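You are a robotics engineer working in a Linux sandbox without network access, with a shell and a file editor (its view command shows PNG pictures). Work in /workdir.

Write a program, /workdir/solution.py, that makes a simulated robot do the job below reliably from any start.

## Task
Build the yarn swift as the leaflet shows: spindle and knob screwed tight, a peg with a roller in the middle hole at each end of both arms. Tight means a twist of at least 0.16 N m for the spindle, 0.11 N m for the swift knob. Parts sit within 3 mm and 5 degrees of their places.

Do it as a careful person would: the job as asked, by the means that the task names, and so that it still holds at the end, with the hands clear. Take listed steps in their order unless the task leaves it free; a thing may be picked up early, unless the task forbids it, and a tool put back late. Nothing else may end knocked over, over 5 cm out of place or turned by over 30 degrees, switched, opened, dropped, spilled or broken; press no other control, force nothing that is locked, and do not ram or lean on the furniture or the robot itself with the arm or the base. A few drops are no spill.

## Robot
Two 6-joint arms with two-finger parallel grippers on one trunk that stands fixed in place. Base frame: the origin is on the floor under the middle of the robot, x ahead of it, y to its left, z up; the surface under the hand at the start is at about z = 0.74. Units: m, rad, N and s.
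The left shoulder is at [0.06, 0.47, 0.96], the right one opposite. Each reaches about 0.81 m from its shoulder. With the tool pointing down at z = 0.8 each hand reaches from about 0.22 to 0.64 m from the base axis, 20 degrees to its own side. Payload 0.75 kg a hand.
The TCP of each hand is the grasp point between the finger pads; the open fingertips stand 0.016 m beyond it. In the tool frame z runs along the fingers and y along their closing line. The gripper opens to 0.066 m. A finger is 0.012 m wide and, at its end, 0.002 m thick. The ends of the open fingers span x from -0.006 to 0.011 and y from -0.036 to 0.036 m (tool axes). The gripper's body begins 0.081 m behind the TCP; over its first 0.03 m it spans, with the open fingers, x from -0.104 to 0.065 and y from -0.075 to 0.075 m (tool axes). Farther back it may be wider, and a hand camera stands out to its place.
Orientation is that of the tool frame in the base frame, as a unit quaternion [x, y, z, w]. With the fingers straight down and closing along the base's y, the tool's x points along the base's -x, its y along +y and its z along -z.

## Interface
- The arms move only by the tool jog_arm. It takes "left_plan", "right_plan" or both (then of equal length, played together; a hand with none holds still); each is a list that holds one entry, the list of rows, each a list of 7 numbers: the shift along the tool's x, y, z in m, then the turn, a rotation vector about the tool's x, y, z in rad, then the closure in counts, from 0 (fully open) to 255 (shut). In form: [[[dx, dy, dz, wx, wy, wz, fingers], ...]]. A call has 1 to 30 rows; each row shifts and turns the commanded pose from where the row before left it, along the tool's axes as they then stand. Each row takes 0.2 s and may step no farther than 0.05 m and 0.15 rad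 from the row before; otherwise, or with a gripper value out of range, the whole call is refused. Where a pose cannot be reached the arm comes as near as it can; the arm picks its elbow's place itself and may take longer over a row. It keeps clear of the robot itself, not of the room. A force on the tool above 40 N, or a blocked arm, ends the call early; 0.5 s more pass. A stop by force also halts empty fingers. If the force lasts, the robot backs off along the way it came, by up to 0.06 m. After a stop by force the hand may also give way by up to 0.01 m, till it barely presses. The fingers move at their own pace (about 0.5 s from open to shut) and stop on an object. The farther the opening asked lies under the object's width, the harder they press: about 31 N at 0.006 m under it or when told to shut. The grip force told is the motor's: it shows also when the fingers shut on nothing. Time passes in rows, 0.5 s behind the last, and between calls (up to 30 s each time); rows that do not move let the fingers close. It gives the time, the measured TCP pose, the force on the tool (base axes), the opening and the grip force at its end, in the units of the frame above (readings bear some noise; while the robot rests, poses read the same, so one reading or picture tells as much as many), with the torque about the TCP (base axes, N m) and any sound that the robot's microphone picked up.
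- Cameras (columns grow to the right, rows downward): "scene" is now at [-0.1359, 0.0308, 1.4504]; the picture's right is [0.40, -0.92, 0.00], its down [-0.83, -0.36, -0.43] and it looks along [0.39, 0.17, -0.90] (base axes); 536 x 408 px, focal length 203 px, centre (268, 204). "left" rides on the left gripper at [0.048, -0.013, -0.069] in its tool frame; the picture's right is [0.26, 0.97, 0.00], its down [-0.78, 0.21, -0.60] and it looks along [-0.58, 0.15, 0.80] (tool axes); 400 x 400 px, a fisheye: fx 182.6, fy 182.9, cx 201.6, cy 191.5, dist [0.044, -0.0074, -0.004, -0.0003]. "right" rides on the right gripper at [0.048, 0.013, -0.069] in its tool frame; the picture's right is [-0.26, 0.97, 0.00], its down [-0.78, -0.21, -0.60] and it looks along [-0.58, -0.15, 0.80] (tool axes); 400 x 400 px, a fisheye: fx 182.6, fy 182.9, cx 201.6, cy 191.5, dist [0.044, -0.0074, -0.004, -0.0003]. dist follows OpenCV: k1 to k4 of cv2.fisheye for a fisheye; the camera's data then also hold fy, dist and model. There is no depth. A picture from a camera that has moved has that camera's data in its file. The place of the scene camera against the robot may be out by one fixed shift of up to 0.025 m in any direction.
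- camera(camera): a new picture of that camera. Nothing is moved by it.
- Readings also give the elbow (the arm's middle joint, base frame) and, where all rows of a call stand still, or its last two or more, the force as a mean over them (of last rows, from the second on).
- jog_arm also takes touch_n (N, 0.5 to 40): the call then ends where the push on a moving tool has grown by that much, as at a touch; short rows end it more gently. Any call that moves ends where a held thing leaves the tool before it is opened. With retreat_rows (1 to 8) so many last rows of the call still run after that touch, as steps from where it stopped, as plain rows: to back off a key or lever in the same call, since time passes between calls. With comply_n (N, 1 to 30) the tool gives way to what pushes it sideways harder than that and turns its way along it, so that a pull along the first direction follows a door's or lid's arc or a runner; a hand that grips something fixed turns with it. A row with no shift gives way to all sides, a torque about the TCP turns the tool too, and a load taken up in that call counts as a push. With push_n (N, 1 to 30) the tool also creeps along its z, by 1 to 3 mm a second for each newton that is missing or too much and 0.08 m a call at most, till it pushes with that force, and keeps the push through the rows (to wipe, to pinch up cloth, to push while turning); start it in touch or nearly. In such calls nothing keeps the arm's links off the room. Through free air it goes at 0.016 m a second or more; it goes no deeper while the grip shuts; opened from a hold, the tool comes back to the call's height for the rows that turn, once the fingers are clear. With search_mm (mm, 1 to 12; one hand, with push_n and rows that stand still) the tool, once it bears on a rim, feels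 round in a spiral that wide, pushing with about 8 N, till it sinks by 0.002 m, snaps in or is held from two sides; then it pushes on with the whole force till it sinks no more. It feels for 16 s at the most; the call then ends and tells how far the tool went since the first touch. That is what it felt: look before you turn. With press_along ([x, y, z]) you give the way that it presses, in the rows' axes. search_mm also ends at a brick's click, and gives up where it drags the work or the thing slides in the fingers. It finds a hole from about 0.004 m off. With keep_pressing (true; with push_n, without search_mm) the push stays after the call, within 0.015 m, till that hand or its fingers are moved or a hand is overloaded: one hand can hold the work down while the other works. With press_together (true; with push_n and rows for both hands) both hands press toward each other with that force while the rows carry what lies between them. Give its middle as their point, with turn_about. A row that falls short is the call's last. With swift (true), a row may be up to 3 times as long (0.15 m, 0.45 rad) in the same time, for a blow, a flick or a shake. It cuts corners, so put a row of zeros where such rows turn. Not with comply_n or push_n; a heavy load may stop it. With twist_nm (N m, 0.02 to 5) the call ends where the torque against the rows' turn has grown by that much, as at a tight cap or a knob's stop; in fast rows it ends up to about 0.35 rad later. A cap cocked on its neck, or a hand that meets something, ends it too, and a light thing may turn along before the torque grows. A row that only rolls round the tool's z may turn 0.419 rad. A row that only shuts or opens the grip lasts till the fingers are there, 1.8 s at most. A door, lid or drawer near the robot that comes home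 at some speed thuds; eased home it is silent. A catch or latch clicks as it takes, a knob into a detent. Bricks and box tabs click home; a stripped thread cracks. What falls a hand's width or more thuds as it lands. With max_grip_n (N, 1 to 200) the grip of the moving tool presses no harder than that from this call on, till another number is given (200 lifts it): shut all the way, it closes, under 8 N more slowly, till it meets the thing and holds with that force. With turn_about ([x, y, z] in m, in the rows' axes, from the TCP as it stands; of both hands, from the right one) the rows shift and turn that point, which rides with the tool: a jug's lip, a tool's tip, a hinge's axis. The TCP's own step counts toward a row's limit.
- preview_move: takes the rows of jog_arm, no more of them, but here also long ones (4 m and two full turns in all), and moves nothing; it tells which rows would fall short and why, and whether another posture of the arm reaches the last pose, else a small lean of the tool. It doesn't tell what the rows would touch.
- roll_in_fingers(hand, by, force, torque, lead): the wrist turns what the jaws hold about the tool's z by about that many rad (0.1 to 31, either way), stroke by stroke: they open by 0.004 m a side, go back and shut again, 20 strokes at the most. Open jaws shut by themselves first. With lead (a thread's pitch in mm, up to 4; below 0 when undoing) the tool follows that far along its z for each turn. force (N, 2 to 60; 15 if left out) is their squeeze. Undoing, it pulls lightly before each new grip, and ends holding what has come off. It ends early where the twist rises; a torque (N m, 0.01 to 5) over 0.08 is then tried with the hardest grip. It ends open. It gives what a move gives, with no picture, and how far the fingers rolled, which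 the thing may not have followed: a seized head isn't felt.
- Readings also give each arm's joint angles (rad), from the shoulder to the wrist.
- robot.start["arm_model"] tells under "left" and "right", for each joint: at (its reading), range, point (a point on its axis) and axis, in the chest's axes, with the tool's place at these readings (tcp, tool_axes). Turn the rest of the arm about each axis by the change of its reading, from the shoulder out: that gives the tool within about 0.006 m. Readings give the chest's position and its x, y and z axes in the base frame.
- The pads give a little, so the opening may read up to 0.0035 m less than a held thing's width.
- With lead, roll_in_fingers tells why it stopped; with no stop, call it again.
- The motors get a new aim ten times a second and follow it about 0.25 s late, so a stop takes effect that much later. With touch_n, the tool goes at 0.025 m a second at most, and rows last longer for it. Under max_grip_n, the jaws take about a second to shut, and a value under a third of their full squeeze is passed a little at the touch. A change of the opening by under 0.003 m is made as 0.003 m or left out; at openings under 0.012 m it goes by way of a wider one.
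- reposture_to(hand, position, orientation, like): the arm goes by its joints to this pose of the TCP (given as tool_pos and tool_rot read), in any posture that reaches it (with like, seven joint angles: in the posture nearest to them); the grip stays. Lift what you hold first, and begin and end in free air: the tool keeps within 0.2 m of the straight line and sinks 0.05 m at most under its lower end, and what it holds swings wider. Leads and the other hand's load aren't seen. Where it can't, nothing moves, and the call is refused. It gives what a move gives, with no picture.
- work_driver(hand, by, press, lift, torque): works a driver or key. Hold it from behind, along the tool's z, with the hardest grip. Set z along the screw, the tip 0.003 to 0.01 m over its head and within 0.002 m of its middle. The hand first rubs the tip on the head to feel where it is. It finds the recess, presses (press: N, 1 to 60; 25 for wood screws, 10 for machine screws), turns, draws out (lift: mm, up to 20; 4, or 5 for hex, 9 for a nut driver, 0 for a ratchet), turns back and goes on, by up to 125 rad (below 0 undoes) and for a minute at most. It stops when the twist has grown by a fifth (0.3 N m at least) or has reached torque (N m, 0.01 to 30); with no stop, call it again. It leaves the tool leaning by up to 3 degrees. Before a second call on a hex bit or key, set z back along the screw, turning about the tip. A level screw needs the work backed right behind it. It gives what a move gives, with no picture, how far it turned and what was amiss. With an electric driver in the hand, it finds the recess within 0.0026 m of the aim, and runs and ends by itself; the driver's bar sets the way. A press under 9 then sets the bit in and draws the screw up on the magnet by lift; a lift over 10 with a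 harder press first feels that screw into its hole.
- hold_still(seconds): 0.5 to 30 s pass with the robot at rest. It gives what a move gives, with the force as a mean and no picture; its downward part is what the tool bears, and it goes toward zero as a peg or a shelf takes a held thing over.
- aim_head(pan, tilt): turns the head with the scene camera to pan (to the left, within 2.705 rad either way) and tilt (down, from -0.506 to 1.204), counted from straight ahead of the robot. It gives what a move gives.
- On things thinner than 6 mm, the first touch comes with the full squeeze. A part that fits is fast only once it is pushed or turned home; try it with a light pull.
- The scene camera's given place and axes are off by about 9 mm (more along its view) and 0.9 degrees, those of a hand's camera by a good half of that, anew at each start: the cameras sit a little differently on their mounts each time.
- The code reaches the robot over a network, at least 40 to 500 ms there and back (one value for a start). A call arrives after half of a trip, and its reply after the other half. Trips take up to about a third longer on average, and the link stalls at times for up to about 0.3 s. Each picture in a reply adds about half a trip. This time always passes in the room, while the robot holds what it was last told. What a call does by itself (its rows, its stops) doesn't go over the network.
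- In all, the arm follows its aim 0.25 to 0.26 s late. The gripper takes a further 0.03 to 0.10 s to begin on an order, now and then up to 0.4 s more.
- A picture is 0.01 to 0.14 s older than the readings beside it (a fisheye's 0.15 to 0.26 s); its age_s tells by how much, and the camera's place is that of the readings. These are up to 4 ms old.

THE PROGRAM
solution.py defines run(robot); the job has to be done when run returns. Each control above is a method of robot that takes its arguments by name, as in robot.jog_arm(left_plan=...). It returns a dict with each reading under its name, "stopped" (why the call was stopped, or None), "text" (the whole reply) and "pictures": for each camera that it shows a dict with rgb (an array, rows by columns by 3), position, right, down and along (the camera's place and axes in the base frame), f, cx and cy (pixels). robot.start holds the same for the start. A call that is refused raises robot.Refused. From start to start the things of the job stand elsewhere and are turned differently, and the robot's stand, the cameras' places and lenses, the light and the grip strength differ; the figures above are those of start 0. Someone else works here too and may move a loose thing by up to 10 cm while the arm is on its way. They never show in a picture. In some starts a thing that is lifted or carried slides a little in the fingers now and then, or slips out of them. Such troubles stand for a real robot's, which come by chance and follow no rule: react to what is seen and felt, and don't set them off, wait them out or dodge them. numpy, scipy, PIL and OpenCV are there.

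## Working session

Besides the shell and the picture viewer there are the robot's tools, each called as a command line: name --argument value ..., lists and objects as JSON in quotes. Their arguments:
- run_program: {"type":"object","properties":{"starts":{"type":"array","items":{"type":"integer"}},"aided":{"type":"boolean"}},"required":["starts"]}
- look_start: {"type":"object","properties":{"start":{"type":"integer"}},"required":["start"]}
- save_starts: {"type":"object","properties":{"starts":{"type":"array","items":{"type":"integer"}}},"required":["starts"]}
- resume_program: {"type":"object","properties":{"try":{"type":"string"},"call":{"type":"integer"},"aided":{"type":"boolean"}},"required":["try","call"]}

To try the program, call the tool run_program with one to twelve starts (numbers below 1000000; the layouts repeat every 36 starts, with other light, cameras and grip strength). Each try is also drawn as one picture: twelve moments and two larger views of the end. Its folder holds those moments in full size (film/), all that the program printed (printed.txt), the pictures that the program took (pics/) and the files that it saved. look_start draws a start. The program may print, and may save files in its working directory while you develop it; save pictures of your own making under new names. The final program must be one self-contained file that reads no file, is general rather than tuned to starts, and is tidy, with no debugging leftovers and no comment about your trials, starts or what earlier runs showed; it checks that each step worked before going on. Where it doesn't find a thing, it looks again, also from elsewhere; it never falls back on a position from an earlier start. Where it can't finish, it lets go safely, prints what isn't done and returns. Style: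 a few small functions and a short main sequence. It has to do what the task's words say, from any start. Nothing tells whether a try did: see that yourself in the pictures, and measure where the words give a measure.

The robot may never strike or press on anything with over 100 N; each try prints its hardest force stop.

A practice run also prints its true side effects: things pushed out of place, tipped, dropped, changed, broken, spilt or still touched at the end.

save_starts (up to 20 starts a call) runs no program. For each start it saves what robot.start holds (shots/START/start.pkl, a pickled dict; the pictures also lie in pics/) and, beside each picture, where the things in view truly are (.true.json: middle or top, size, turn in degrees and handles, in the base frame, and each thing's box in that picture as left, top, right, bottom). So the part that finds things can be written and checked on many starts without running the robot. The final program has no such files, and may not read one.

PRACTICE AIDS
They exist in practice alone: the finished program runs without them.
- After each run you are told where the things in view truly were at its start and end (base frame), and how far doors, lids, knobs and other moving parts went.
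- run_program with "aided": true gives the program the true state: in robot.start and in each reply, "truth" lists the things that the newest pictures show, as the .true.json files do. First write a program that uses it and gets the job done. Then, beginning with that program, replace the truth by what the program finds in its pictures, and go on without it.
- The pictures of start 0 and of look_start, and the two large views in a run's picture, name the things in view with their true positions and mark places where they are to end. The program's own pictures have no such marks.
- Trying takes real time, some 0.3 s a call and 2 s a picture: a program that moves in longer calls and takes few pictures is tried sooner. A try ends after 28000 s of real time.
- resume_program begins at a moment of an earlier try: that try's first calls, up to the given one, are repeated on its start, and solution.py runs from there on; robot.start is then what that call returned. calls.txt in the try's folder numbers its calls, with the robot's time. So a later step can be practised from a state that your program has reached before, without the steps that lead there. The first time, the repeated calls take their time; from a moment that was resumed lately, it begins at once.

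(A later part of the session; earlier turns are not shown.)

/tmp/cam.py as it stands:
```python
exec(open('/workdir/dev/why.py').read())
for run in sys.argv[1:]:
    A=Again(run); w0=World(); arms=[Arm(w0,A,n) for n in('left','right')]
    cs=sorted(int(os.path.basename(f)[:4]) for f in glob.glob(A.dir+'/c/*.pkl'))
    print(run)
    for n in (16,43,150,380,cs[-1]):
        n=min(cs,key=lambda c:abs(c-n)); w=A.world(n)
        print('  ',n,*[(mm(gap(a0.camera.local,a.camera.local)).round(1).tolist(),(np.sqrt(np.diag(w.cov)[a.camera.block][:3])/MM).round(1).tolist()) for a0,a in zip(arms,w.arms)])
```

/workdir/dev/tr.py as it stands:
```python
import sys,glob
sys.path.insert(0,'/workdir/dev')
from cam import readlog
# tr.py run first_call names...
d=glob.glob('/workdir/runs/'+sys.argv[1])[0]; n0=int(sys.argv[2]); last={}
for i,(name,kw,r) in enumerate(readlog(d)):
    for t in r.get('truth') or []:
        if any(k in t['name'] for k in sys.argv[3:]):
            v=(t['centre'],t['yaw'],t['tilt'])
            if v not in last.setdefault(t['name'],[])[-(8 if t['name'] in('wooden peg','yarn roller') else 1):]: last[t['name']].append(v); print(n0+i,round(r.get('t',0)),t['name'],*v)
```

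```bash
cd /workdir && cat src/h_skills.py
```

```text
# ---------------------------------------------------------------- looking around

# Places of the hand (x, y and yaw in degrees) from which the cameras see all of the table.
POSTS = [(.34, .82, 0), (.48, .8, 90), (.5, .58, 90), (.58, .6, 0), (.33, .47, 0), (.48, .4, -90), (.55, .2, 0),
         (.43, .17, -90), (.32, .12, 0), (.32, -.05, 0), (.32, -.28, 0), (.45, -.33, 90), (.55, -.14, 0), (.42, -.12, 90)]
FAR_POSTS = [(.72, .7, -60), (.7, .15, -60), (.72, -.3, 20)]


def facing(arm, point, yaw=0., tilt=0.):
    """A pose with the fingers down, tilted away from the shoulder."""
    away = heading(point - shoulder(arm.side))
    return frame(point) @ turned(Z, away) @ turned(Y, -tilt * DEG) @ turned(Z, yaw * DEG - away) @ DOWN


def park(arm):
    rest = facing(arm, np.array([.38, .12 + .48 * arm.side, .97]))
    if norm(gap(arm.pose, rest)[:3]) > .05:
        travel(arm, rest)


def go(arm, pose):
    """Clears the other hand away and moves this one to a pose in free air."""
    park(arm.other)
    travel(arm, pose)
    arm.regain_aim()


def calibrate(arm):
    """Finds the hand's camera, if need be with the fingers before other backgrounds."""
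    def attempt():
        arm.regain_aim()
        if arm.find_camera():
            return True
        go(arm, facing(arm, np.array([.38, .15 + .35 * arm.side, .97]), arm.world.random.uniform(-90, 90)))

    persist(arm.world, attempt)


def look_from(world, x, y, yaw, needed=.7):
    """Seeks the missing parts from high over a place, or from as near to it as a hand comes."""
    arm = world.arms[int(y < 0)]
    away = np.array([max(x, .3), y, .96]) - shoulder(arm.side)
    poses = np.array([facing(arm, shoulder(arm.side) + unit(away) * reach, yaw, np.interp(reach, (.52, .72), (0, 45)))
                      for reach in min(norm(away), .7) - np.arange(0, .2, .02)])
    go(arm, poses[np.argmax(Relief(world).room(apply(poses, np.vstack([HOUSING, TIP])), .03) > .02)])
    arm.grip(WIDE)
    view = arm.picture()
    world.follow(view)
    spot_missing(view, world, needed)
    tell_apart(view, world.all(BASE) + world.all(FOOT))
    tell_apart(view, world.all(PALE) + world.all(RED))
    return view


def find_missing(world):
    """Looks for missing parts where they last were, then all over the table, each round from other places."""
    for needed, shift in ((.7, (-.02, .03, 25)), (.62, (.03, -.04, -25)), (.55, (-.05, 0, 50))):
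        last_seen = [(*part.centre[:2], yaw) for yaw in (0, 80) for part in world.known() if part.missing]
        for post in last_seen[:4] + POSTS[::-1] + FAR_POSTS:
            missing = [part.kind for part in world.parts if part.missing]
            if not missing:
                return
            say('MISSING', missing)  #dev
            look_from(world, *np.add(post, shift), needed)
    raise DeadEnd(f"the {missing[0]} is not to be found")


# ---------------------------------------------------------------- handling a part

GRIPPED = spread(.8, .3, .6, .2, .5, .3)  # how far a part may shift as the fingers shut on it
IN_FINGERS = spread(.25, .03, .25, .05, .25, .05)  # and then between two looks
IN_SEAT = spread(.5, .5, 1.5, 1, 1, 1)
PLAY = {BASE: 1.5 * ON_TABLE, RACK: 2 * ON_TABLE, FOOT: spread(.1, .1, 0, 0, 0, .7),
        PALE: spread(.1, .1, 0, .4, .4, 3), RED: spread(.1, .1, 0, .2, .2, .7)}
ENGAGED = {FOOT: 18, ROLLER: 40}  # mm past its entry from which a part slides home by itself, if not 8
RETRIES = np.array([(0, 0), (1.5, 0), (-1.5, 0), (0, 1.5), (0, -1.5)]) * MM  # shifts across the tool


class Seat:
    """Where a part belongs on another one, or on the table; entry is the height in mm at which they first meet."""

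    def __init__(self, parent, local, entry=0.):
        self.parent, self.local, self.entry = parent, local, entry * MM

    pose = Node.pose
    beside = np.eye(4)  # where a part enters, against its final pose

    def over(self, pose, height):
        """A pose drawn back along the seat's axis."""
        return frame(height * (self.pose[:3, 2] if self.parent else Z)) @ pose

    def miss(self, part):
        """The step from the nearest of the part's right poses to its actual one."""
        return min((gap(twin, part.pose) for twin in twins(part, self.pose)), key=norm)

    def has(self, part):
        miss = self.miss(part)
        near = norm(miss[:3] / (3, 3, 5)) < (1 if self.parent else 5) * MM and norm(miss[3:5]) < 6 * DEG
        return near and part.parent is self.parent and not part.missing

    def receive(self, arm, tool):
        """Lowers the held part until the tool has this pose, feeling around where it catches.

        Tells if it is in, or so far in that it slides home by itself.
        """
        roller, height, stirs = arm.load.kind == ROLLER, height_over(arm, tool), 0
        guided = max(self.entry - ENGAGED.get(arm.load.kind, 8) * MM, 2.5 * MM) if self.parent else np.inf
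        while height > 1.2 * MM:
            step = min(9 * MM, height + MM)
            arm.line(self.over(tool, height - step), .003)
            before, height = height, height_over(arm, tool)
            say('sink', 0, height / MM, mm(gap(self.over(tool, height), arm.pose)), arm.force)  #dev
            while before - height < .45 * step:
                if height < guided or stirs == 3:
                    return height < guided
                stirs += 1
                stir(arm, self.over(tool, height + MM), (3 + 2 * stirs if roller else 1.5 + stirs) * MM)
                before, height = height, height_over(arm, tool)
                say('sink', stirs, height / MM, mm(gap(self.over(tool, height), arm.pose)), arm.force)  #dev
        arm.run(arm.joints_for(np.array([tool] * 3)), 4 if self.parent and not roller else 1)
        return True

    def expect(self, part):
        """Notes where a part should come to rest once it is let go."""
        pose = part.pose @ raised(DOWN, part.high[2]) if part.pose[2, 2] < -.7 else part.pose
        if self.parent:
            upright = turn_onto(pose[:3, 2], self.pose[:3, 2]) @ pose[:3, :3]
            part.put(self.parent, frame(self.pose[:3, 3], upright), IN_SEAT + abs(self.miss(part)[2]) * np.eye(6)[2] / 2)
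        elif pose[2, 2] < .7:
            part.put(None, resting(part, part.centre, heading(pose[:3, 2]), True), spread(5, 5, .3, .5, .5, 5), part.centre)
        else:
            part.put(None, resting(part, part.centre, heading(pose[:3, 0])), ON_TABLE)


def height_over(arm, tool):
    return apply(arm.pose, TIP)[2] - apply(tool, TIP)[2]


def stir(arm, tool, radius):
    """Circles and twists about a pose while pushing down lightly."""
    turns = np.arange(1, 25) * np.pi / 4
    steps = np.c_[np.cos(turns), np.sin(turns), np.zeros((24, 3)), 8 * np.sin(turns * .6)]
    arm.run(arm.joints_for(nudge(tool, steps * radius * np.sin(turns / 6)[:, None])), 4)


def top_of(part):
    return max(apply(member.pose, solid.corners)[:, 2].max() for member in part.family() for solid in member.solids)


def unsettle(part, scale=1.):
    """Allows for the shifts that a touch brings about in all that is joined to this part."""
    for member in part.lineage()[-1].family():
        clamped = member.kind == FOOT and part.world.all(SPINDLE)[0].built_in
        if member.kind in PLAY and not clamped:
            member.loosen(scale * PLAY[member.kind])


def sees(arm, part, scale):
    """Looks whether a part is where it is thought to be; a larger shift is believed only if it fits clearly better."""
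    world, view, held = arm.world, arm.picture(), part.parent in arm.world.arms
    doubt = IN_FINGERS if held else IN_SEAT * (not part.built_in) if part.parent or part.pose[2, 2] < .995 else ON_TABLE
    witnesses = [other for other in part.lineage() if other is part or other.kind == RACK]
    before, fits = world.memory(), []
    for more, belief in zip((0, 8, 25) if held else (0, 4, 10), (1, .72, .65)):
        world.recall(before)
        part.loosen((scale + more) * doubt, TIP if held else None)
        if more and isinstance(part.parent, Part):
            unsettle(part, more / 4)
        found = max([other.found for other in world.follow(view) if other in witnesses], default=0)
        fits.append((found * belief, world.memory()))
        if found > (.65 if held else .5):
            break
    merit, memory = max(fits, key=lambda fit: fit[0])
    if merit != fits[0][0] or merit < .35: say('NOT SEEN' if merit < .35 else 'SHIFTED', part.kind, part.shown, [round(float(f[0]), 2) for f in fits])  #dev
    world.recall(memory if merit > .35 else fits[0][1])
    return merit > .35


def lose(part):
    """Gives a part up for lost, and with it the block that it stood in."""
    root = part.lineage()[-1]
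    for member in root.family() if root.kind == RACK else [part]:
        member.missing = root.parent is None
    part.mishaps += 1
    raise Trouble(f"the {part.kind} is not where it was thought to be")


def see(arm, part, scale):
    if not sees(arm, part, scale):
        lose(part)
    if part.found < .6: say('WEAK', part.kind, part.shown, part.found, __import__('sys')._getframe(1).f_code.co_name, getattr(part.parent, 'kind', part.parent and 'held'))  #dev


def see_from_both_sides(arm, part):
    above = arm.pose
    for side in (1, -1):
        arm.line(above @ frame((.01, side * .045, 0)))
        sees(arm, part, 0)
    arm.line(above)


def watch(arm, part):
    """Looks from the side at what the other hand holds, whose own camera hardly sees it tip in the fingers."""
    world, holder = arm.world, arm.other.pose
    corners = apply(holder, np.vstack([HOUSING, TIP])) / MM + 30 * np.array([X, Y, -X, -Y])[:, None]
    hand = Body([Solid(np.vstack(corners), "finger", step=999)], np.eye(4))
    posts, cost = [], []
    for distance, swing, tilt in itertools.product((.18, .21, .24, .28), (0, -.35, .35, -.7, .7), (20, 35, 50)):
        sight = rot((heading(part.centre - shoulder(arm.side)) + swing) * Z) @ X
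        posts.append(facing(arm, part.centre - distance * sight + .11 * Z, heading(sight) / DEG, tilt))
        cost.append(10 * distance - 3 * abs(sight @ holder[:3, 1]))
    cost = np.array(cost) + strain(arm, np.array(posts), WIDE, Relief(world, more=[hand]))
    for best in np.argsort(cost)[:8]:
        if cost[best] < 4 and not arm.load and len(way := way_to(arm, posts[best], [hand])):
            arm.grip(WIDE)
            arm.run(way)
            before = world.memory()
            if not sees(arm, part, 12):
                world.recall(before)
            say('WATCHED', cost[best], [int(x) for x in np.unravel_index(best, (4, 5, 3))], part.shown, part.found, mm(gap(before[1][world.nodes.index(part)]['local'], part.local)))  #dev
            return arm.run(way[::-1])


def withdrawn(tool, height):
    """A pose of the tool raised along its pads."""
    across = tool[:3, 1]
    return frame(np.multiply.outer(height, unit(Z - across[2] * across))) @ tool


def reach_for(arm, part, hold, grasp):
    """Brings the open fingers down around a part."""
    over = min(top_of(part) - apply(part.pose @ grasp, TIP)[2], .035) + .012
    arm.grip(hold.width + 16 * MM)
    go(arm, raised(part.pose @ grasp, over + .04))
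    see(arm, part, 0)
    for trust in (1, .5):
        arm.approach(withdrawn(part.pose @ grasp, over), trust)
    see(arm, part, .3)
    part.handled = True
    for height in (.009, .004, 0):
        arm.line(withdrawn(part.pose @ grasp, height), .005, .5 if height else 0)
        say('at grasp', (apply(arm.pose, TIP) - apply(part.pose @ grasp, TIP)) / MM)  #dev
        if height_over(arm, part.pose @ grasp) > height + 5 * MM:
            part.mishaps += 1
            raise Trouble(f"the fingers have met something beside the {part.kind}")


def squared(part, hold, tool):
    """The pose of a part once the shutting pads have centred it and turned its long axis their way."""
    across, axis = tool[:3, 1], part.pose[:3, 0 if hold.point[0] else 2]
    held = min(apply(part.pose, hold.point * [(1, 1, 1), (-1, 1, 1)]), key=lambda point: norm(point - tool[:3, 3]))
    turn = turn_onto(axis, unit(axis - axis @ across * across))
    return frame(held - (held - tool[:3, 3]) @ across * across, turn) @ frame(-held) @ part.pose


def lift(arm, part):
    """Lifts a gripped part, first drawing it out if it lies under the robot's plate; gives how far it slid in the fingers."""
    points, gripped = lattice(part.low, part.high, .02), part.local
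    inside = PLATE.high[:2] + .015 - abs(apply(part.pose, points)[:, :2])
    if (under := inside[(inside > 0).all(1), 0]).size:
        arm.line(frame((under.max(), 0, .008)) @ arm.pose, .005)
    arm.line(raised(arm.pose, .035), .005)
    sees(arm, part, 0)
    return norm(apply(part.local - gripped, points), axis=1).max()


def take(arm, part, hold, grasp):
    """Grips a part and lifts it; if it slides in the fingers, it goes back on the table."""
    reach_for(arm, part, hold, grasp)
    arm.grip(0)
    say('GRIP', part.kind, arm.opening / MM)  #dev
    unsettle(part)
    if abs(arm.opening + 1.5 * MM - hold.width) > 4 * MM:
        lose(part)
    place, tool = Seat(part.parent, part.local), arm.pose
    part.put(arm, squared(part, hold, tool), GRIPPED, TIP)
    if lift(arm, part) > .012 and not place.parent:
        arm.line(raised(arm.pose, -height_over(arm, tool)), .005)
        let_go(arm, part, place)
        raise Trouble(f"the {part.kind} slides in the fingers")


def line_up(arm, part, seat, twin, shift):
    """Holds the part just over its seat; gives the tool's pose with the part in place."""
    for attempt in range(7):
        if seat.parent and attempt > 1:
            unsettle(seat.parent, .25)
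        (see if seat.parent else sees)(arm, part, 1)
        if seat.parent and seat.parent.lineage()[-1].missing:
            raise Trouble("the swift is not where it was")
        tool = seat.pose @ twin @ inv(part.local)
        aside = shift @ [np.cross(tool[:3, 1], -Z), tool[:3, 1]]
        tool, miss = frame(aside) @ tool, apply(inv(seat.pose), (part.pose @ inv(twin))[:3, 3] - aside)
        say('LINE UP', miss / MM, gap(seat.pose, part.pose @ inv(twin))[3:] / DEG)  #dev
        if attempt > 1 and norm(miss[:2]) < (.5 + .12 * attempt) * MM or attempt and not seat.parent:
            break
        arm.approach(seat.over(tool, seat.entry + (.004 if attempt else .012)), 1 / min(attempt + 1, 3))
    return tool


def let_go(arm, part, seat):
    """Opens the fingers, draws the hand up and sees where the part has come to rest."""
    arm.line(arm.pose)
    seat.expect(part)
    unsettle(part)
    arm.grip(arm.opening + 14 * MM)
    arm.line(withdrawn(arm.pose, .055), .01)
    see(arm, part, 0)


def placings(part, seat, relief):
    """The strain of putting a held part on its seat, for each twin pose."""
    tools = twins(part, seat.pose) @ inv(part.local)
    return strain(part.parent, raised(tools, 0 if seat.parent else .005), part.parent.opening + 12 * MM, relief)


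def put_down(arm, part, seat):
    """Takes the held part to its seat and lowers it, each time a little elsewhere until it goes in."""
    cost = placings(part, seat, Relief(arm.world, but=part.family()))
    if cost.min() >= NEVER:
        raise Trouble(f"the {part.kind} cannot be put in place as it is held")
    twin = seat.beside @ inv(seat.pose) @ twins(part, seat.pose)[cost.argmin()]
    go(arm, seat.over(seat.pose @ twin @ inv(part.local), seat.entry + .035))
    for shift in RETRIES:
        if seat.parent and part.kind in (SPINDLE, PEG, ROLLER):
            sees(arm, part, 1)
            watch(arm.other, part)
        if seat.parent and part.kind == ROLLER:  # from straight above, it hides its peg
            seat.parent.loosen(spread(0, 0, 0, .7, .7, 0))
            see_from_both_sides(arm, seat.parent)
        if seat.receive(arm, line_up(arm, part, seat, twin, shift)):
            let_go(arm, part, seat)
            say('PLACED', part.kind, mm(seat.miss(part)))  #dev
            return
        say('RETRY', part.kind)  #dev
        arm.line(seat.over(arm.pose, seat.entry + .025 - seat.miss(part)[2]), .005)
        part.loosen(GRIPPED * (1, 1, 1, 1, 6, 1), TIP)
        unsettle(seat.parent)
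    raise Trouble(f"the {part.kind} does not go in")


def easiest(seats, cost):
    if not seats:
        raise DeadEnd("there is no room on the table")
    return min(seats, key=cost)


def set_aside(arm):
    """Puts what a hand holds on the table or back into the peg block, wherever that is easiest."""
    world, part, rack = arm.world, arm.load, arm.world.all(RACK)[0]
    relief = Relief(world, but=part.family())
    seats = [Seat(None, place) for place in stopovers(part, relief)]
    if part.kind in (PEG, SPINDLE):
        seats += [Seat(rack, hole, 18) for hole in free_holes(rack, world.known())]
    put_down(arm, part, easiest(seats, lambda seat: placings(part, seat, relief).min()))


def back_off(world):
    """After a mishap, lifts the hands clear and gives up for lost what they no longer hold."""
    for arm in world.arms:
        if arm.load:
            arm.take_in(arm.robot.hold_still(seconds=1))
        if (part := arm.load) and arm.opening < EMPTY:
            part.put(None, resting(part, part.centre, heading(part.pose[:3, 0])), ON_TABLE)
            part.missing = True
        if not arm.load and arm.closure == 255:
            arm.grip(arm.opening + 12 * MM)
        if arm.pose[2, 3] < .94:
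            arm.run(arm.joints_for(withdrawn(arm.pose, [.01, .02, .03, .04])).clip(LOWEST + .15, HIGHEST))
        arm.regain_aim()
    unsettle(world.all(BASE)[0])


def persist(world, attempt, times=8):
    """Repeats an attempt until it tells that its work is done, backing off after each mishap."""
    trouble = None
    for _ in range(times):
        try:
            if trouble:
                back_off(world)
            trouble = None
            if attempt():
                return
        except Trouble as mishap:
            trouble = mishap
            say('TROUBLE', trouble)  #dev
    raise DeadEnd(trouble or "it does not come out right")


def push_off_plate(part):
    """Pushes a part that lies too close to the robot's plate away from it, with the shut fingertips."""
    world, (x, y, _) = part.world, part.centre
    behind = frame((x - part.high[1] - .014, y, TABLE + .006))
    ways = [(arm, behind @ turned(Y, tilt * DEG) @ turned(Z, yaw) @ DOWN @ frame(-TIP))
            for arm in world.arms for tilt in (10, 20, 30, 40) for yaw in (0, np.pi)]
    relief = Relief(world, but=[part])
    cost = [strain(arm, tool[None], 0, relief)[0] for arm, tool in ways]
    if x > .25 or min(cost) >= NEVER:
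        raise DeadEnd(f"no hand can get the {part.kind} to its place")
    arm, tool = ways[np.argmin(cost)]
    go(arm, frame((.04, 0, .1)) @ tool)
    arm.grip(0)
    for shift in ((.01, 0, .04), (0, 0, .015), (0, 0, 0), (.28 - x, 0, 0), (.275 - x, 0, .06)):
        arm.line(frame(shift) @ tool, .005)
    part.missing = True


def make_way(part, goal, waiting):
    """Moves aside as little as it takes for a hand to get at a part, but none of those that are waiting for that."""
    world, waiting = part.world, [*waiting, *part.lineage()]
    block = [member for other in world.known(but=waiting) if other.kind == RACK for member in other.family()]
    small = [other for other in world.known(but=waiting) if other.parent is None and other.kind not in OBLONG]
    for others in (small, block, small + block):
        cost, *_, grasp, _ = route(part, goal, without=others)
        if cost < NEVER:
            break
    else:
        return push_off_plate(part)
    points = apply(part.pose @ grasp, np.vstack([HOUSING, finger_points(WIDE)]))
    hand = Body([Solid(points[points[:, 2] < TABLE + .11] / MM, "finger", step=999)], np.eye(4))
    for other in others:
        if other.parent is None and Relief(world, but=world.known(but=other.family())).room(points, .01) < 4 * MM:
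            relief = Relief(world, but=other.family(), more=[hand])
            first = holds(other, other.pose, Relief(world, but=other.family())).min(2)
            say('MAKE WAY', other.kind)  #dev
            seats = [Seat(None, place) for place in stopovers(other, relief)]
            bring(other, easiest(seats, lambda seat: (first + holds(other, seat.pose, relief).min(2)).min()), waiting)


def bring(part, seat, waiting=()):
    """Gets a part to its seat, from wherever it is, and the peg block back if that had to make way."""
    world, part.seat, goals = part.world, seat, []
    block, homes = world.all(RACK)[0], []

    def attempt():
        if part.parent not in world.arms:
            find_missing(world)
            if seat.has(part):
                return True
            cost, arm, hold, grasp, stop = route(part, seat.pose)
            if cost >= NEVER:
                homes.append(Seat(None, block.pose))
                return make_way(part, seat.pose, waiting)
            goals[:] = [seat if stop is None else Seat(None, stop)] * 3
            take(arm, part, hold, grasp)
        if goals:
            put_down(part.parent, part, goals.pop())
        else:
            set_aside(part.parent)
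        return seat.has(part)

    persist(world, attempt, 12)
    if homes and part is not block:
        bring(block, homes[0])
    checkpoint(world, 'done ' + part.kind)  #dev


def stack(part, seat):
    """Brings a part to a seat on which it is to stay."""
    bring(part, seat)
    part.build_in(seat.local[2, 3])
```

```bash
cd /workdir && cat src/i_work.py src/j_main.py
```

```text
# ---------------------------------------------------------------- screwing, pressing and turning

SWING = 2.6  # rad that the wrist turns to either side


def stroke(arm, part, level, push, idle, goal, step):
    """Grips a screw part anew and turns it clockwise until the twist beyond the idle one reaches the goal.

    Gives the highest such twist that was felt steadily, and adds the readings of free running to idle.
    """
    def tools(angles):
        point = np.r_[part.pose[:2, 3], part.parent.pose[2, 3] + level]
        return frame(point) @ turned(Z, heading(point - shoulder(arm.side)) + angles) @ DOWN @ frame(-TIP)

    loose = HOLDS[part.kind][0].width + 16 * MM
    if norm(apply(arm.pose, TIP) - apply(tools(0), TIP)) > .01:
        go(arm, raised(tools(SWING), .1))
        arm.grip(loose)
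        see(arm, part, 0)
    else:
        arm.run(arm.joints_for(raised(tools(np.arange(SWING, arm.joints[5] - .14, -.14)[::-1]), .003)))
    arm.approach(raised(tools(SWING), .02), .5)
    see(arm, part, .3)
    arm.approach(tools(SWING), .5)
    arm.grip(0)
    angle, best, heavy = SWING, 0., 0.
    while angle > step - SWING and best < goal and heavy < 1.2:
        arm.run(arm.joints_for(tools(angle - step * np.array([1, 2, 3]) / 3)), push)
        angle, twist = angle - step, arm.twist - np.median(idle)
        if twist > .07:
            twist = arm.steady_twist() - np.median(idle)
        if twist > .06:
            best, heavy, step = max(best, twist), heavy + step, .1
            say('twist', angle, twist, arm.force, (apply(arm.pose, TIP)[2] - TABLE) / MM)  #dev
        elif not heavy:
            idle.append(arm.twist)
    say('STROKE', part.kind, part.local[2, 3] / MM, 'turned', SWING - angle, 'idle', np.median(idle), 'best', best, arm.force, (apply(arm.pose, TIP)[2] - TABLE) / MM, arm.opening / MM)  #dev
    arm.line(arm.pose)
    arm.grip(loose)
    unsettle(part)
    return best


def screw_tight(arm, part, home, level, push, needed):
    """Screws a part down to its home height until two strokes have felt more than the needed twist."""
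    idle, twists = [.04], []

    def attempt():
        goal, left = needed + max(.065 - .01 * len(twists), .01), part.local[2, 3] - home * MM
        twists.append(stroke(arm, part, level * MM, push, idle, goal, .1 if twists else .25 if left < 2 * MM else .42))
        if twists[-1] < .1:
            twists.clear()
            part.local = raised(part.local, -np.clip(left, 0, .8 * MM))
        return sum(twist > goal for twist in twists) > 1 and part.local[2, 3] < (home + min(len(twists), 4)) * MM

    persist(arm.world, attempt, 20)
    arm.line(raised(arm.pose, top_of(part) + .02 - apply(arm.pose, TIP)[2]), .01)
    part.build_in(home * MM)
    sees(arm, part, .3)
    checkpoint(arm.world, 'tight ' + part.kind)  #dev


class Notch(Seat):
    """The foot's close seat in the base, which is too light to be felt for.

    The foot straddles the base beside the notch, dips one edge in, pushes the far wall along a little and is levelled.
    """

    beside = frame(-7 * MM * Y)
    dip = 5.5  # mm over its place; a little lower at each further try

    def receive(self, arm, tool):
        arm.line(raised(tool, .014), .003)
        say('astride', mm(gap(tool, arm.pose)), arm.force)  #dev
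        if height_over(arm, tool) > .017:
            return False
        keys, edge = [(0, 14, 0), (0, self.dip, 18), (10, self.dip, 15), (15, self.dip - .5, 0)], np.array([0, 14, 10]) * MM
        self.dip = max(self.dip - 1.5, 2.5)
        stages = np.vstack([np.linspace(*pair, 9)[1:] for pair in zip(keys, keys[1:])])
        steps = [frame(edge + (shift * Y + height * Z) * MM) @ turned(X, -roll * DEG) for shift, height, roll in stages]
        tools = self.pose @ steps @ frame(-edge) @ inv(self.pose) @ tool
        arm.run(arm.joints_for(tools))
        say('levelled', mm(gap(tools[-1], arm.pose)), arm.force)  #dev
        self.parent.local = frame(self.miss(arm.load)[:3] * (1, 1, 0)) @ self.parent.local
        return super().receive(arm, raised(tools[-1], -.005))


class Hole(Seat):
    """A peg's tight hole in one of the swift's arms, which dips under a push."""

    def __init__(self, bar, x):
        super().__init__(bar, at(4, 0, x), 16)

    def has(self, peg):
        """Whether the peg stands in the hole, deep or not."""
        miss = self.miss(peg)
        return peg.parent is self.parent and not peg.missing and norm(miss[:2]) < 4 * MM and norm(miss[3:5]) < 12 * DEG

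    def bear_down(self, arm, tool, most, wiggle, beyond):
        """Pushes harder and harder toward this pose of the tool, going along with the dip; tells if the peg went in."""
        hub, mouth = apply(self.parent.pose, .01 * Z), apply(self.pose, .01 * Z)
        axis, turns = unit(np.cross(Z, mouth - hub)), np.arange(1, 13) * np.pi / 4
        leans = frame(R=rot(np.c_[np.cos(turns), np.sin(turns), 0 * turns] * np.sin(turns / 3)[:, None] * wiggle * DEG))

        def dipped(degrees, height, lean=np.eye(4)):
            return frame(hub) @ turned(axis, degrees * DEG) @ frame(mouth - hub) @ lean @ frame(-mouth) @ raised(tool, height)

        proud = height_over(arm, tool)
        arm.run(arm.joints_for(dipped(np.linspace(1, 4.5, 6), proud)))
        for push in np.arange(2, most + 1, 1.5):
            dip = 5 + .15 * push
            arm.run(arm.joints_for(dipped(dip, height_over(arm, dipped(dip, 0)), leans)), push)
            proud = height_over(arm, dipped(dip, 0))
            say('press', push, proud / MM, arm.force, near_truth(self.pose[:3, 3]))  #dev
            if proud < -beyond or push > 6 and proud > 14.5 * MM:
                break
        arm.run(arm.joints_for(dipped(np.linspace(dip - 1, .5, 6), proud)))
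        return proud < 14.5 * MM

    def receive(self, arm, tool):
        arm.line(raised(tool, 11 * MM), .003)
        return self.bear_down(arm, tool, most=14, wiggle=3, beyond=4 * MM)

    def expect(self, peg):
        peg.put(self.parent, raised(self.pose, MM), spread(.2, .2, 3, 1.5, 1.5, 0))


def press(peg, hole):
    """Pushes a peg, which the grip could not get all the way in, on with the shut fingertips."""
    world, top = peg.world, apply(hole.pose, peg.high * Z)
    ways = [(arm, facing(arm, top, heading(top - shoulder(arm.side)) / DEG, tilt) @ frame(-TIP - X * min(tilt / 2, 4) * MM))
            for arm in world.arms for tilt in (0, 8, 16, 24, 32, 40)]
    relief = Relief(world, but=[peg])
    arm, tool = min(ways, key=lambda way: strain(way[0], raised(way[1], [.05]), 0, relief) + norm(way[0].pose[:3, 3] - top))

    def over_top(height):
        return frame(apply(peg.pose, peg.high * Z) - top + height * Z) @ tool

    go(arm, over_top(.035))
    arm.grip(WIDE)
    see_from_both_sides(arm, peg)
    say('PRESSED', mm(hole.miss(peg)), near_truth(top))  #dev
    if hole.miss(peg)[2] < 2.2 * MM or not hole.has(peg):
        return hole.has(peg)
    peg.mishaps += 1
    arm.grip(0)
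    for trust in (1, .5):
        arm.approach(over_top(.025), trust)
    see(arm, peg, .3)
    arm.approach(over_top(.004), .5)
    arm.line(over_top(-.002), .002)
    hole.bear_down(arm, over_top(-hole.miss(peg)[2]), most=21.5, wiggle=.7, beyond=peg.mishaps * MM)
    arm.line(raised(tool, .045), .006)
    arm.grip(.03)
    hole.expect(peg)
    unsettle(peg)
    see(arm, peg, 0)
    return False


def turn_arms(arm, pale, yaw):
    """Turns the swift's arms, one of them between the open fingers, to this heading on the base."""
    def attempt():
        angle = wrap(yaw - heading(pale.local[:3, 0]))
        if abs(angle) < 3 * DEG:
            return True
        hub = frame(pale.pose[:3, 3]) @ turned(Z, heading(pale.pose[:3, 0]))
        cages = turned(Z, np.arange(4) * np.pi / 2)[:, None] @ frame((.075, 0, .011)) @ turned(Z, [0, np.pi]) @ DOWN @ frame(-TIP)
        arcs = hub @ turned(Z, angle * np.sin(np.linspace(0, np.pi / 2, int(abs(angle) / .06) + 4))) @ np.vstack(cages)[:, None]
        relief = Relief(arm.world)
        arc = arcs[np.argmin(strain(arm, arcs[:, 0], .045, relief) + strain(arm, raised(arcs, .1), .045, relief).max(1))]
        grasp = inv(pale.pose) @ arc[0]
        bar = pale if abs(grasp[0, 3]) > abs(grasp[1, 3]) else arm.world.all(RED)[0]
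        go(arm, raised(arc[0], .05))
        arm.grip(.05)
        see(arm, bar, 0)
        arm.approach(raised(pale.pose @ grasp, .02), 1)
        arm.line(pale.pose @ grasp, .005)
        arm.grip(.031)
        pale.local = pale.local @ turned(Z, angle)
        arm.run(arm.joints_for(arc))
        arm.grip(.05)
        arm.line(raised(arm.pose, .05), .01)
        unsettle(pale)
        see(arm, bar, 0)
        say('TURNED', heading(pale.local[:3, 0]) / DEG)  #dev

    persist(arm.world, attempt)


# ---------------------------------------------------------------- the place for the swift

def choose_site(base, foot):
    """A pose for the base where the arms can turn, both hands reach one end, and little has to be moved."""
    world = base.world
    small = [part for part in world.parts if part.kind not in OBLONG and part.parent is None]
    spots = lattice((.39, .04, TABLE), (.5, .34, TABLE), .01)
    sites = frame(spots)[:, None] @ turned(Z, np.arange(-200, -20, 7.5) * DEG)
    fixed, everything = Relief(world, but=[base, foot, *small, *world.all(SPINDLE)]), Relief(world, but=[base, *small])
    sweep = np.vstack(apply(turned(Z, np.arange(120) * 3 * DEG), lattice((.06, 0, .06), (.196, 0, .06), .02)))
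    cost = 2. * ~everything.bare_under(base, sites, .02)
    for margin, price in ((.008, NEVER), (.016, 1), (.03, .3)):
        cost += price * ((fixed.room(spots[:, None] + sweep, margin) < 0)[:, None] | ~fixed.bare_under(base, sites, margin)
                         | ~fixed.bare_under(foot, sites @ at(0, 90), margin))
    offsets = abs(apply(inv(sites), np.array([part.centre for part in small]))[..., :2])
    cost += .4 * ((offsets.max(-1) < .19) & (offsets.min(-1) < .055)).sum(-1)
    for point, side, reach in ((.15 * X, -1, .55), (0 * X, 1, .5)):
        cost += 12 * (norm((apply(sites, point[None]) - shoulder(side))[..., 0, :2], axis=-1) - reach).clip(0)
    say('SITE', cost.min(), mm(gap(np.eye(4), np.vstack(sites)[cost.argmin()])))  #dev
    if cost.min() >= NEVER:
        raise DeadEnd("there is no room for the swift")
    return np.vstack(sites)[cost.argmin()]


def built_before(part, site):
    """The pose that a loose part will have in the swift, and the relief once all that comes before it is in place."""
    places = [(BASE, at(0)), (FOOT, at(0, 90)), (SPINDLE, at(7)), (SLEEVE, at(36)), (THRUST, at(56)), (PALE, at(64)),
              (RED, at(64, 90)), (WASHER, at(84)), (KNOB, at(101))]
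    places += [(kind, at(z, yaw) @ at(0, 0, 150)) for kind, z in ((PEG, 68), (ROLLER, 84)) for yaw in (90, 180, 270, 0)]
    bodies = [Body(SHAPES[kind], site @ local) for kind, local in places]
    turn = max(number for number, (kind, _) in enumerate(places) if kind == part.kind)
    return bodies[turn].pose, Relief(part.world, but=[part], more=bodies[:turn])


def lay_ready(part, site, in_the_way=False):
    """Moves a part to where it will be easy to fetch, unless it is that already and not in the way."""
    goal, then = built_before(part, site)
    first, last = holds(part, part.pose, Relief(part.world, but=[part])).min(2), holds(part, goal, then).min(2)
    staying = (holds(part, part.pose, then).min(2) + last).min() + NEVER * in_the_way
    if staying < 3:
        return
    places, best = stopovers(part, then), (staying, None)
    for place in places:
        there = holds(part, place, then).min(2)
        best = min(best, (min((first + there).min(), 5) / 2 + min((there + last).min(), 9 + there.min()), place), key=lambda way: way[0])
    say('ASIDE', part.kind, staying, len(places), best[0])  #dev
    if best[1] is not None:
        bring(part, Seat(None, best[1]))
    elif in_the_way:
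        raise DeadEnd(f"there is no room to put the {part.kind} aside")


def clear_site(world, site):
    """Moves aside the parts that lie where the stand will be."""
    for part in world.parts[::-1]:
        if part.kind not in (BASE, PALE, RED, RACK) and part.parent is None:
            ground = CORNER + CELL * np.argwhere(heights_of([part]).T > TABLE + MM)
            x, y = abs((ground - site[:2, 3]) @ site[:2, :2]).T
            covered = (x < .145) & (y < .029) | (part.kind != FOOT) & ((y < .145) & (x < .029) | (np.hypot(x, y) < .075))
            if covered.any():
                lay_ready(part, site, in_the_way=True)


# ---------------------------------------------------------------- the job

def survey(world):
    """find the parts"""
    posts = list(POSTS)

    def attempt():
        while posts:
            map_table(look_from(world, *posts.pop(0)), world)
        find_missing(world)
        return True

    for arm in world.arms:
        calibrate(arm)
    persist(world, attempt)
    world.table = world.backdrop < TABLE + MM
    block = world.all(RACK)[0]
    if sum(peg.local[0, 3] for peg in world.all(PEG)) < 0:
        block.turn_round()


def lay_cross(world):
    """lay the cross foot on the base"""
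    base, foot = world.all(BASE) + world.all(FOOT)
    site = choose_site(base, foot)
    clear_site(world, site)
    bring(base, Seat(None, site))
    if base.pose[:3, 0] @ site[:3, 0] < 0:
        base.turn_round()
    stack(foot, Notch(base, at(0, 90), 20))


def fit_spindle(world):
    """screw in the spindle"""
    base, spindle = world.all(BASE) + world.all(SPINDLE)
    bring(spindle, Seat(base, at(7), 10))
    screw_tight(world.arms[0], spindle, home=2, level=25, push=6, needed=.16)


def stack_arms(world):
    """put on the sleeve, the washers and the arms"""
    base, sleeve, thrust, pale, red, washer = (world.all(kind)[0] for kind in (BASE, SLEEVE, THRUST, PALE, RED, WASHER))
    stack(sleeve, Seat(base, at(36), 70))
    stack(thrust, Seat(base, at(56), 50))
    for part in [washer, *world.all(KNOB), *world.all(ROLLER)]:
        lay_ready(part, base.pose)
    stack(pale, Seat(base, at(64), 42))
    if pale.local[0, 0] < 0:
        pale.turn_round()
    stack(red, Seat(pale, at(0, 90), 42))
    stack(washer, Seat(base, at(84), 22))


def fit_knob(world):
    """screw on the knob"""
    base, knob = world.all(BASE) + world.all(KNOB)
    bring(knob, Seat(base, at(101), 5))
    screw_tight(world.arms[0], knob, home=94, level=99, push=3, needed=.11)


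def fit_pegs(world):
    """press in the pegs"""
    pale, red = world.all(PALE) + world.all(RED)
    for quarter, peg in enumerate(sorted(world.all(PEG), key=lambda peg: norm(peg.centre - pale.centre))):
        turn_arms(world.arms[0], pale, -quarter * np.pi / 2)
        holes = [Hole(bar, x) for bar in (pale, red) for x in (-150, 150)]
        hole = max(holes, key=lambda hole: (inv(pale.parent.pose) @ hole.pose)[0, 3])
        persist(world, lambda: bring(peg, hole) or press(peg, hole), 4)


def fit_rollers(world):
    """put the rollers on the pegs"""
    pale, rollers = world.all(PALE)[0], world.all(ROLLER)
    for quarter in (3, 2, 1, 0):
        turn_arms(world.arms[0], pale, -quarter * np.pi / 2)
        peg = max(world.all(PEG), key=lambda peg: (inv(pale.parent.pose) @ peg.pose)[0, 3])
        seat = Seat(peg, at(20 - peg.local[2, 3] / MM), 69)
        roller = min(rollers, key=lambda roller: holds(roller, roller.pose, Relief(world, but=[roller])).min())
        bring(roller, seat)
        rollers.remove(roller)
    turn_arms(world.arms[0], pale, 0)


def stand_clear(world):
    """set down whatever is still held and take the hands away"""
    def attempt():
        for arm in world.arms:
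            if arm.load:
                set_aside(arm)
            park(arm)
        return True

    persist(world, attempt, 3)


STEPS = [survey, lay_cross, fit_spindle, stack_arms, fit_knob, fit_pegs, fit_rollers]


def run(robot):
    world, undone = World(), list(STEPS)
    for name in ("left", "right"):
        Arm(world, robot, name)
    try:
        try:
            while undone:
                undone[0](world)
                del undone[0]
        finally:
            stand_clear(world)
    except (Trouble, DeadEnd, robot.Refused) as reason:
        print(f"Stopped: {reason}. Not done:", "; ".join(step.__doc__ for step in undone or [stand_clear]))
```

```bash
cd /workdir && H=70 W=170 dev/l 52 2027 640 830
```

```text
[642 1023] LINE UP [4.8 -0.3 54.4] [0.4 0.4 -0.6]
[644 1026] LINE UP [-1.3 2. 33.1] [-0.2 -0.1 -0.4]
[646 1028] LINE UP [1. -1.4 26. ] [-0.1 0.1 0.4]
[648 1031] LINE UP [-0.7 -2.5 25.9] [0.2 -0.2 -0.3]
[650 1034] LINE UP [-1.1 0.4 26.7] [0.3 0.2 0. ]
[652 1037] LINE UP [1.1 0.1 24.4] [0.1 -0.1 -0.1]
[654 1040] LINE UP [-1.1 -1. 27.1] [-0.2 -0. 0. ]
[656 1044] sink 0 19.065 [-1.2 2.1 -0. 0.1 0.2 -0. ] [-1.4 1.6 3.5]
[657 1046] sink 0 10.464 [0.2 1.2 -0. 0.1 0.1 -0.2] [0.7 -0.8 1.7]
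[658 1048] sink 0 2.358 [0.3 -0.1 -0. 0. 0.1 -0.1] [1.1 -0.1 2.2]
[659 1049] sink 0 -0.438 [0.1 -0. -0. 0.1 0.1 -0.1] [0.4 -0.1 1.3]
[664 1054] PLACED top washer [-0.1 0.1 -0.7 -0.1 -0.1 0.1]
[664 1054] CHECKPOINT done top washer
[665 1054] CHECKPOINT after stack_arms
[665 1054] STEP fit_knob real 1140
[665 1054] route swift knob 0.039 stop 0 left pitch 0.0 width 34.0
[671 1065] TROUBLE the swift knob is not where it was thought to be
[672 1067] MISSING ['swift knob']
[675 1070] MISSING ['swift knob']
[677 1075] MISSING ['swift knob']
[681 1091] route swift knob 4.467 stop 29 left pitch -90.0 width 34.0
[689 1114] at grasp [1.9 1.7 6.4]
[690 1115] at grasp [0.9 0.5 4.6]
[691 1116] at grasp [0.1 0.1 0.1]
[692 1117] GRIP swift knob 32.8
[696 1125] LINE UP [-35.3 -1.3 -1. ] [0.1 -0.3 -0.2]
[698 1128] LINE UP [-12.9 -3.7 0.7] [-0.1 -0.5 -0.2]
[699 1130] sink 0 2.793 [-3. 1.2 -0. 0.1 0.7 -0.3] [-2.2 -0.1 0.4]
[700 1131] sink 0 -1.322 [-2. 0.7 -0.1 -0. 0.8 0.5] [-2.6 -0.2 1.8]
[705 1136] SHIFTED swift knob 77.784 [0.39, 0.43]
[705 1136] WEAK swift knob 77.784 0.591 let_go None
[705 1136] PLACED swift knob [-3.8 -4.1 -3.9 -0.4 10.6 -1.5]
[705 1136] route swift knob 4.096 stop 0 left pitch -65.0 width 34.0
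[708 1142] WEAK swift knob 64.637 0.51 reach_for None
[711 1148] WEAK swift knob 70.008 0.467 reach_for None
[712 1150] at grasp [-0.2 1.2 8.6]
[713 1151] at grasp [-0.8 1.1 5.3]
[714 1152] at grasp [-1.1 0.6 0.1]
[715 1154] GRIP swift knob 32.8
[719 1162] SHIFTED swift knob 36.0 [0.0, 0.25, 0.36]
[719 1162] WEAK swift knob 36.0 0.55 line_up held
[719 1162] LINE UP [-1.3 4.8 38.6] [15. -17.4 -0.4]
[721 1165] SHIFTED swift knob 67.832 [0.44, 0.42, 0.59]
[721 1165] LINE UP [-7.2 3.3 13.9] [13.7 -15.1 0.3]
[723 1169] LINE UP [0.6 0.3 13.6] [0.6 -1.2 -0.1]
[724 1171] sink 0 4.308 [-4.8 -3.2 0. 0.1 0.3 -0.2] [-1.3 -0.8 4.6]
[725 1172] sink 0 0.892 [-4.6 -3.4 0. 0.3 0.4 -0.3] [-3.6 -0.3 7.6]
[730 1179] PLACED swift knob [-1. 0.3 -5.2 -0.1 0. -0.4]
[730 1179] route swift knob 0.0 stop 0 left pitch 0.0 width 34.0
[733 1185] SHIFTED swift knob 73.573 [0.41, 0.58]
[737 1193] at grasp [-1.9 0.7 9. ]
[738 1194] at grasp [-0.9 -0.9 4.4]
[739 1195] at grasp [-0.7 -0.8 1.1]
[740 1197] GRIP swift knob 34.0
[744 1202] WEAK swift knob 84.794 0.572 line_up held
[744 1202] LINE UP [-2.2 0.5 37.6] [0. -0.1 -0.1]
[746 1205] WEAK swift knob 85.741 0.537 line_up held
[746 1205] LINE UP [-1.4 1.8 14.5] [-0.1 -0.5 -0.2]
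[748 1208] LINE UP [0.4 -0.3 10.5] [0.1 -0.1 0. ]
[749 1211] sink 0 8.131 [0.4 -2.4 0. -0.3 -0.2 0. ] [-2. 0.6 6.9]
[750 1216] sink 1 2.5 [-5.3 -1.7 -0.1 0.6 1. -0.6] [-1.1 -0.8 0.5]
[751 1218] sink 0 0.414 [-3. -3.2 -0. 0.3 0.4 -0.3] [-1.3 -0.8 3. ]
[756 1224] WEAK swift knob 64.59 0.568 let_go swift base
[756 1224] PLACED swift knob [-2. -1.8 -2.3 1.2 -0.5 -0. ]
[756 1224] route swift knob 0.002 stop 0 left pitch 0.0 width 34.0
[762 1232] WEAK swift knob 75.336 0.533 reach_for swift base
[763 1234] at grasp [0.8 1.6 8.9]
[764 1236] at grasp [-0.1 0.6 3.1]
[765 1236] at grasp [0.2 -0.9 1.1]
[766 1238] GRIP swift knob 19.2
```

```bash
cd /workdir && H=70 W=170 dev/l 52 2027 766 1500 | grep -v "at grasp\|WEAK"; python3 dev/tr.py 052_start2027 0 "swift knob" "spindle"| cut -c1-160 | head -50
```

```text
[766 1238] GRIP swift knob 19.2
[766 1238] TROUBLE the swift knob is not where it was thought to be
[768 1240] MISSING ['swift knob']
[771 1245] route swift knob 5.189 stop 29 left pitch -90.0 width 34.0
[781 1266] GRIP swift knob 32.5
[786 1277] LINE UP [-35.4 -2.8 -0.4] [0.1 0. 0.5]
[788 1280] LINE UP [-12.1 -2.7 -0.3] [0.1 -0. -0.2]
[789 1282] sink 0 2.751 [-1.4 -0.7 -0. 0.1 0.4 -0.2] [-0.9 -0.4 1.1]
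[790 1283] sink 0 -1.548 [-1.1 0.5 -0. 0.2 0.3 0. ] [-0.2 0. 1.2]
[795 1288] PLACED swift knob [-2.2 0.3 -0. -0. 0.1 2. ]
[795 1288] route swift knob 3.114 stop 0 left pitch -55.0 width 34.0
[801 1299] SHIFTED swift knob 78.867 [0.0, 0.46]
[805 1308] GRIP swift knob 32.8
[807 1310] SHIFTED swift knob 78.018 [0.0, 0.0, 0.56]
[812 1317] TROUBLE the swift knob slides in the fingers
[813 1319] route swift knob 0.081 stop 0 left pitch 0.0 width 34.0
[823 1333] GRIP swift knob 32.8
[827 1339] LINE UP [-1.8 -0.4 39.8] [0.4 0.6 -0.1]
[829 1342] LINE UP [-3. 0.8 14.3] [0.5 0.3 -0.1]
[831 1345] LINE UP [0.4 -0.9 9.6] [0.1 -0.1 -0.1]
[833 1348] LINE UP [-0.6 0.1 9.6] [-0.2 -0.3 0. ]
[834 1350] sink 0 8.4 [1.4 0.3 0. -0.4 -0.3 0.1] [-4.2 2.2 10.7]
[835 1356] sink 1 8.413 [0.1 0.7 -0. 0.4 0. -0.1] [-1.4 2.6 5.5]
[836 1361] sink 2 8.398 [0.3 0.3 -0. 0.4 0.3 0.1] [0.4 -0.5 3.9]
[837 1366] sink 3 8.101 [-0.2 -0.1 -0. 0.3 0.2 0.4] [1.5 0. 10.6]
[837 1366] RETRY swift knob
[839 1368] LINE UP [0.1 -0.2 28.4] [1.2 1.1 0.8]
[841 1371] LINE UP [2.1 -0.2 17.5] [0.1 -0.1 0.1]
[843 1374] LINE UP [-0.5 -1.9 9.6] [0.1 0.1 -0.2]
[845 1377] LINE UP [-1.2 0.3 9.9] [-0.1 -0.1 -0.1]
[847 1380] LINE UP [0.2 0.1 9.1] [-0. -0.2 -0. ]
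[848 1382] sink 0 8.636 [1.5 -1.2 0.1 -0.5 -0.8 -0.1] [-1.3 -0.1 13. ]
[849 1388] sink 1 8.384 [-0.3 0.1 -0. 0.1 0.5 -0. ] [-2.3 0.9 5.3]
[850 1393] sink 2 8.305 [-0.4 0.1 -0. 0.4 0.2 -0. ] [-2.3 2.3 6.7]
[851 1399] sink 3 8.188 [-0.1 -0.2 -0. 0.1 0.3 -0. ] [0.1 -1.1 6.2]
[851 1399] RETRY swift knob
[853 1400] LINE UP [-1.2 -3.4 28.4] [0.4 0.9 0.1]
[855 1403] LINE UP [-0.5 0. 16.8] [-0.3 0.1 -0.2]
[857 1406] LINE UP [1.1 -0.1 11. ] [0.1 -0.4 0.2]
[859 1409] LINE UP [-0.4 -0.7 9.4] [0.1 -0.1 0.1]
[860 1411] sink 0 8.504 [0.8 -0.1 0. -0.1 -0.2 0.1] [-2.1 1.5 11.8]
[861 1416] sink 1 8.293 [0.1 -0.3 -0. 0.3 0.2 -0.2] [-0.3 1.8 6.9]
[862 1422] sink 2 8.188 [0.3 -0.7 -0. 0.2 0.3 -0.4] [-1.4 1.1 8. ]
[863 1428] sink 3 8.098 [0.3 -0.9 -0. 0.2 0.1 -0.2] [1.3 -1. 10.9]
[863 1428] RETRY swift knob
[865 1429] LINE UP [1.6 0.7 27.5] [0.6 0.2 -0.2]
[867 1432] LINE UP [2. -0.4 16.7] [0.2 0. -0.2]
[869 1435] LINE UP [-1.3 0.1 9.5] [-0.2 -0.1 0. ]
[871 1438] LINE UP [0.1 1.5 9. ] [-0. 0.1 0. ]
[873 1441] LINE UP [-0.4 0.2 8.5] [0.2 0.1 -0. ]
[874 1443] sink 0 8.64 [2.2 -0.7 0. -0.3 -0.3 -0. ] [-2.7 2.3 13.3]
[875 1448] sink 1 7.933 [0.3 0.1 -0. 0.2 0.1 0.2] [-1.1 0.6 4.9]
[876 1454] sink 2 7.127 [-0.5 0.2 -0. 0.1 0.1 0.2] [1.5 -0.9 7.5]
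[877 1459] sink 3 7.222 [-0.7 -0.1 -0. 0.2 0.3 0.3] [0.4 -0.5 5.6]
[877 1459] RETRY swift knob
[879 1461] LINE UP [-3.7 -1.8 28.4] [0.7 0.9 0.6]
[881 1464] LINE UP [0.9 -0.2 16.5] [-0.1 -0.2 -0. ]
[883 1467] LINE UP [-0.2 0.3 9.9] [-0.3 -0.2 0. ]
[884 1469] sink 0 8.619 [0.7 0.2 0. -0.1 -0.3 -0.1] [-1. 0.8 13. ]
0 0 spindle [0.586, -0.028, 0.796] -106.0 0
125 246 spindle [0.587, -0.027, 0.796] -106.0 0
126 248 spindle [0.587, -0.027, 0.829] -106.0 0
127 0 spindle [0.587, -0.027, 0.828] -106.0 0
128 254 spindle [0.415, 0.139, 0.844] -171.0 0
129 0 spindle [0.415, 0.139, 0.843] -170.0 0
130 258 spindle [0.416, 0.14, 0.843] -170.0 0
134 266 spindle [0.415, 0.141, 0.82] -171.0 1
136 269 spindle [0.413, 0.139, 0.813] -170.0 1
138 272 spindle [0.412, 0.14, 0.812] -170.0 1
139 0 spindle [0.413, 0.14, 0.811] -170.0 1
140 274 spindle [0.414, 0.139, 0.813] -170.0 1
142 277 spindle [0.414, 0.14, 0.813] -170.0 1
144 280 spindle [0.414, 0.142, 0.812] -170.0 1
146 283 spindle [0.413, 0.14, 0.812] -170.0 0
147 284 spindle [0.414, 0.139, 0.804] -170.0 1
148 286 spindle [0.414, 0.139, 0.799] -170.0 0
162 311 spindle [0.414, 0.139, 0.799] 166.0 0
163 313 spindle [0.414, 0.139, 0.799] 161.0 0
164 314 spindle [0.414, 0.139, 0.799] 155.0 0
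165 315 spindle [0.414, 0.139, 0.799] 149.0 0
166 317 spindle [0.414, 0.139, 0.799] 143.0 0
167 318 spindle [0.414, 0.139, 0.799] 138.0 0
168 319 spindle [0.414, 0.139, 0.799] 132.0 0
169 321 spindle [0.414, 0.139, 0.799] 126.0 0
170 322 spindle [0.414, 0.139, 0.799] 120.0 0
171 323 spindle [0.414, 0.139, 0.799] 114.0 0
172 325 spindle [0.414, 0.139, 0.799] 109.0 0
173 326 spindle [0.414, 0.139, 0.799] 103.0 0
174 327 spindle [0.414, 0.139, 0.799] 97.0 0
175 329 spindle [0.414, 0.139, 0.799] 91.0 0
176 330 spindle [0.414, 0.139, 0.799] 86.0 0
177 331 spindle [0.414, 0.139, 0.799] 80.0 0
178 333 spindle [0.414, 0.139, 0.799] 74.0 0
179 334 spindle [0.414, 0.139, 0.799] 68.0 0
180 335 spindle [0.414, 0.139, 0.799] 62.0 0
181 336 spindle [0.414, 0.139, 0.799] 57.0 0
182 338 spindle [0.414, 0.139, 0.799] 51.0 0
183 339 spindle [0.414, 0.139, 0.799] 45.0 0
184 340 spindle [0.414, 0.139, 0.799] 39.0 0
185 342 spindle [0.414, 0.139, 0.798] 33.0 0
186 343 spindle [0.414, 0.139, 0.798] 28.0 0
187 344 spindle [0.413, 0.139, 0.798] 22.0 0
188 346 spindle [0.414, 0.139, 0.798] 17.0 0
189 347 spindle [0.413, 0.139, 0.798] 11.0 0
190 348 spindle [0.414, 0.139, 0.798] 5.0 0
191 350 spindle [0.414, 0.139, 0.798] -1.0 0
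192 351 spindle [0.413, 0.139, 0.798] -7.0 0
193 352 spindle [0.414, 0.139, 0.798] -12.0 0
194 354 spindle [0.414, 0.139, 0.798] -18.0 0
```

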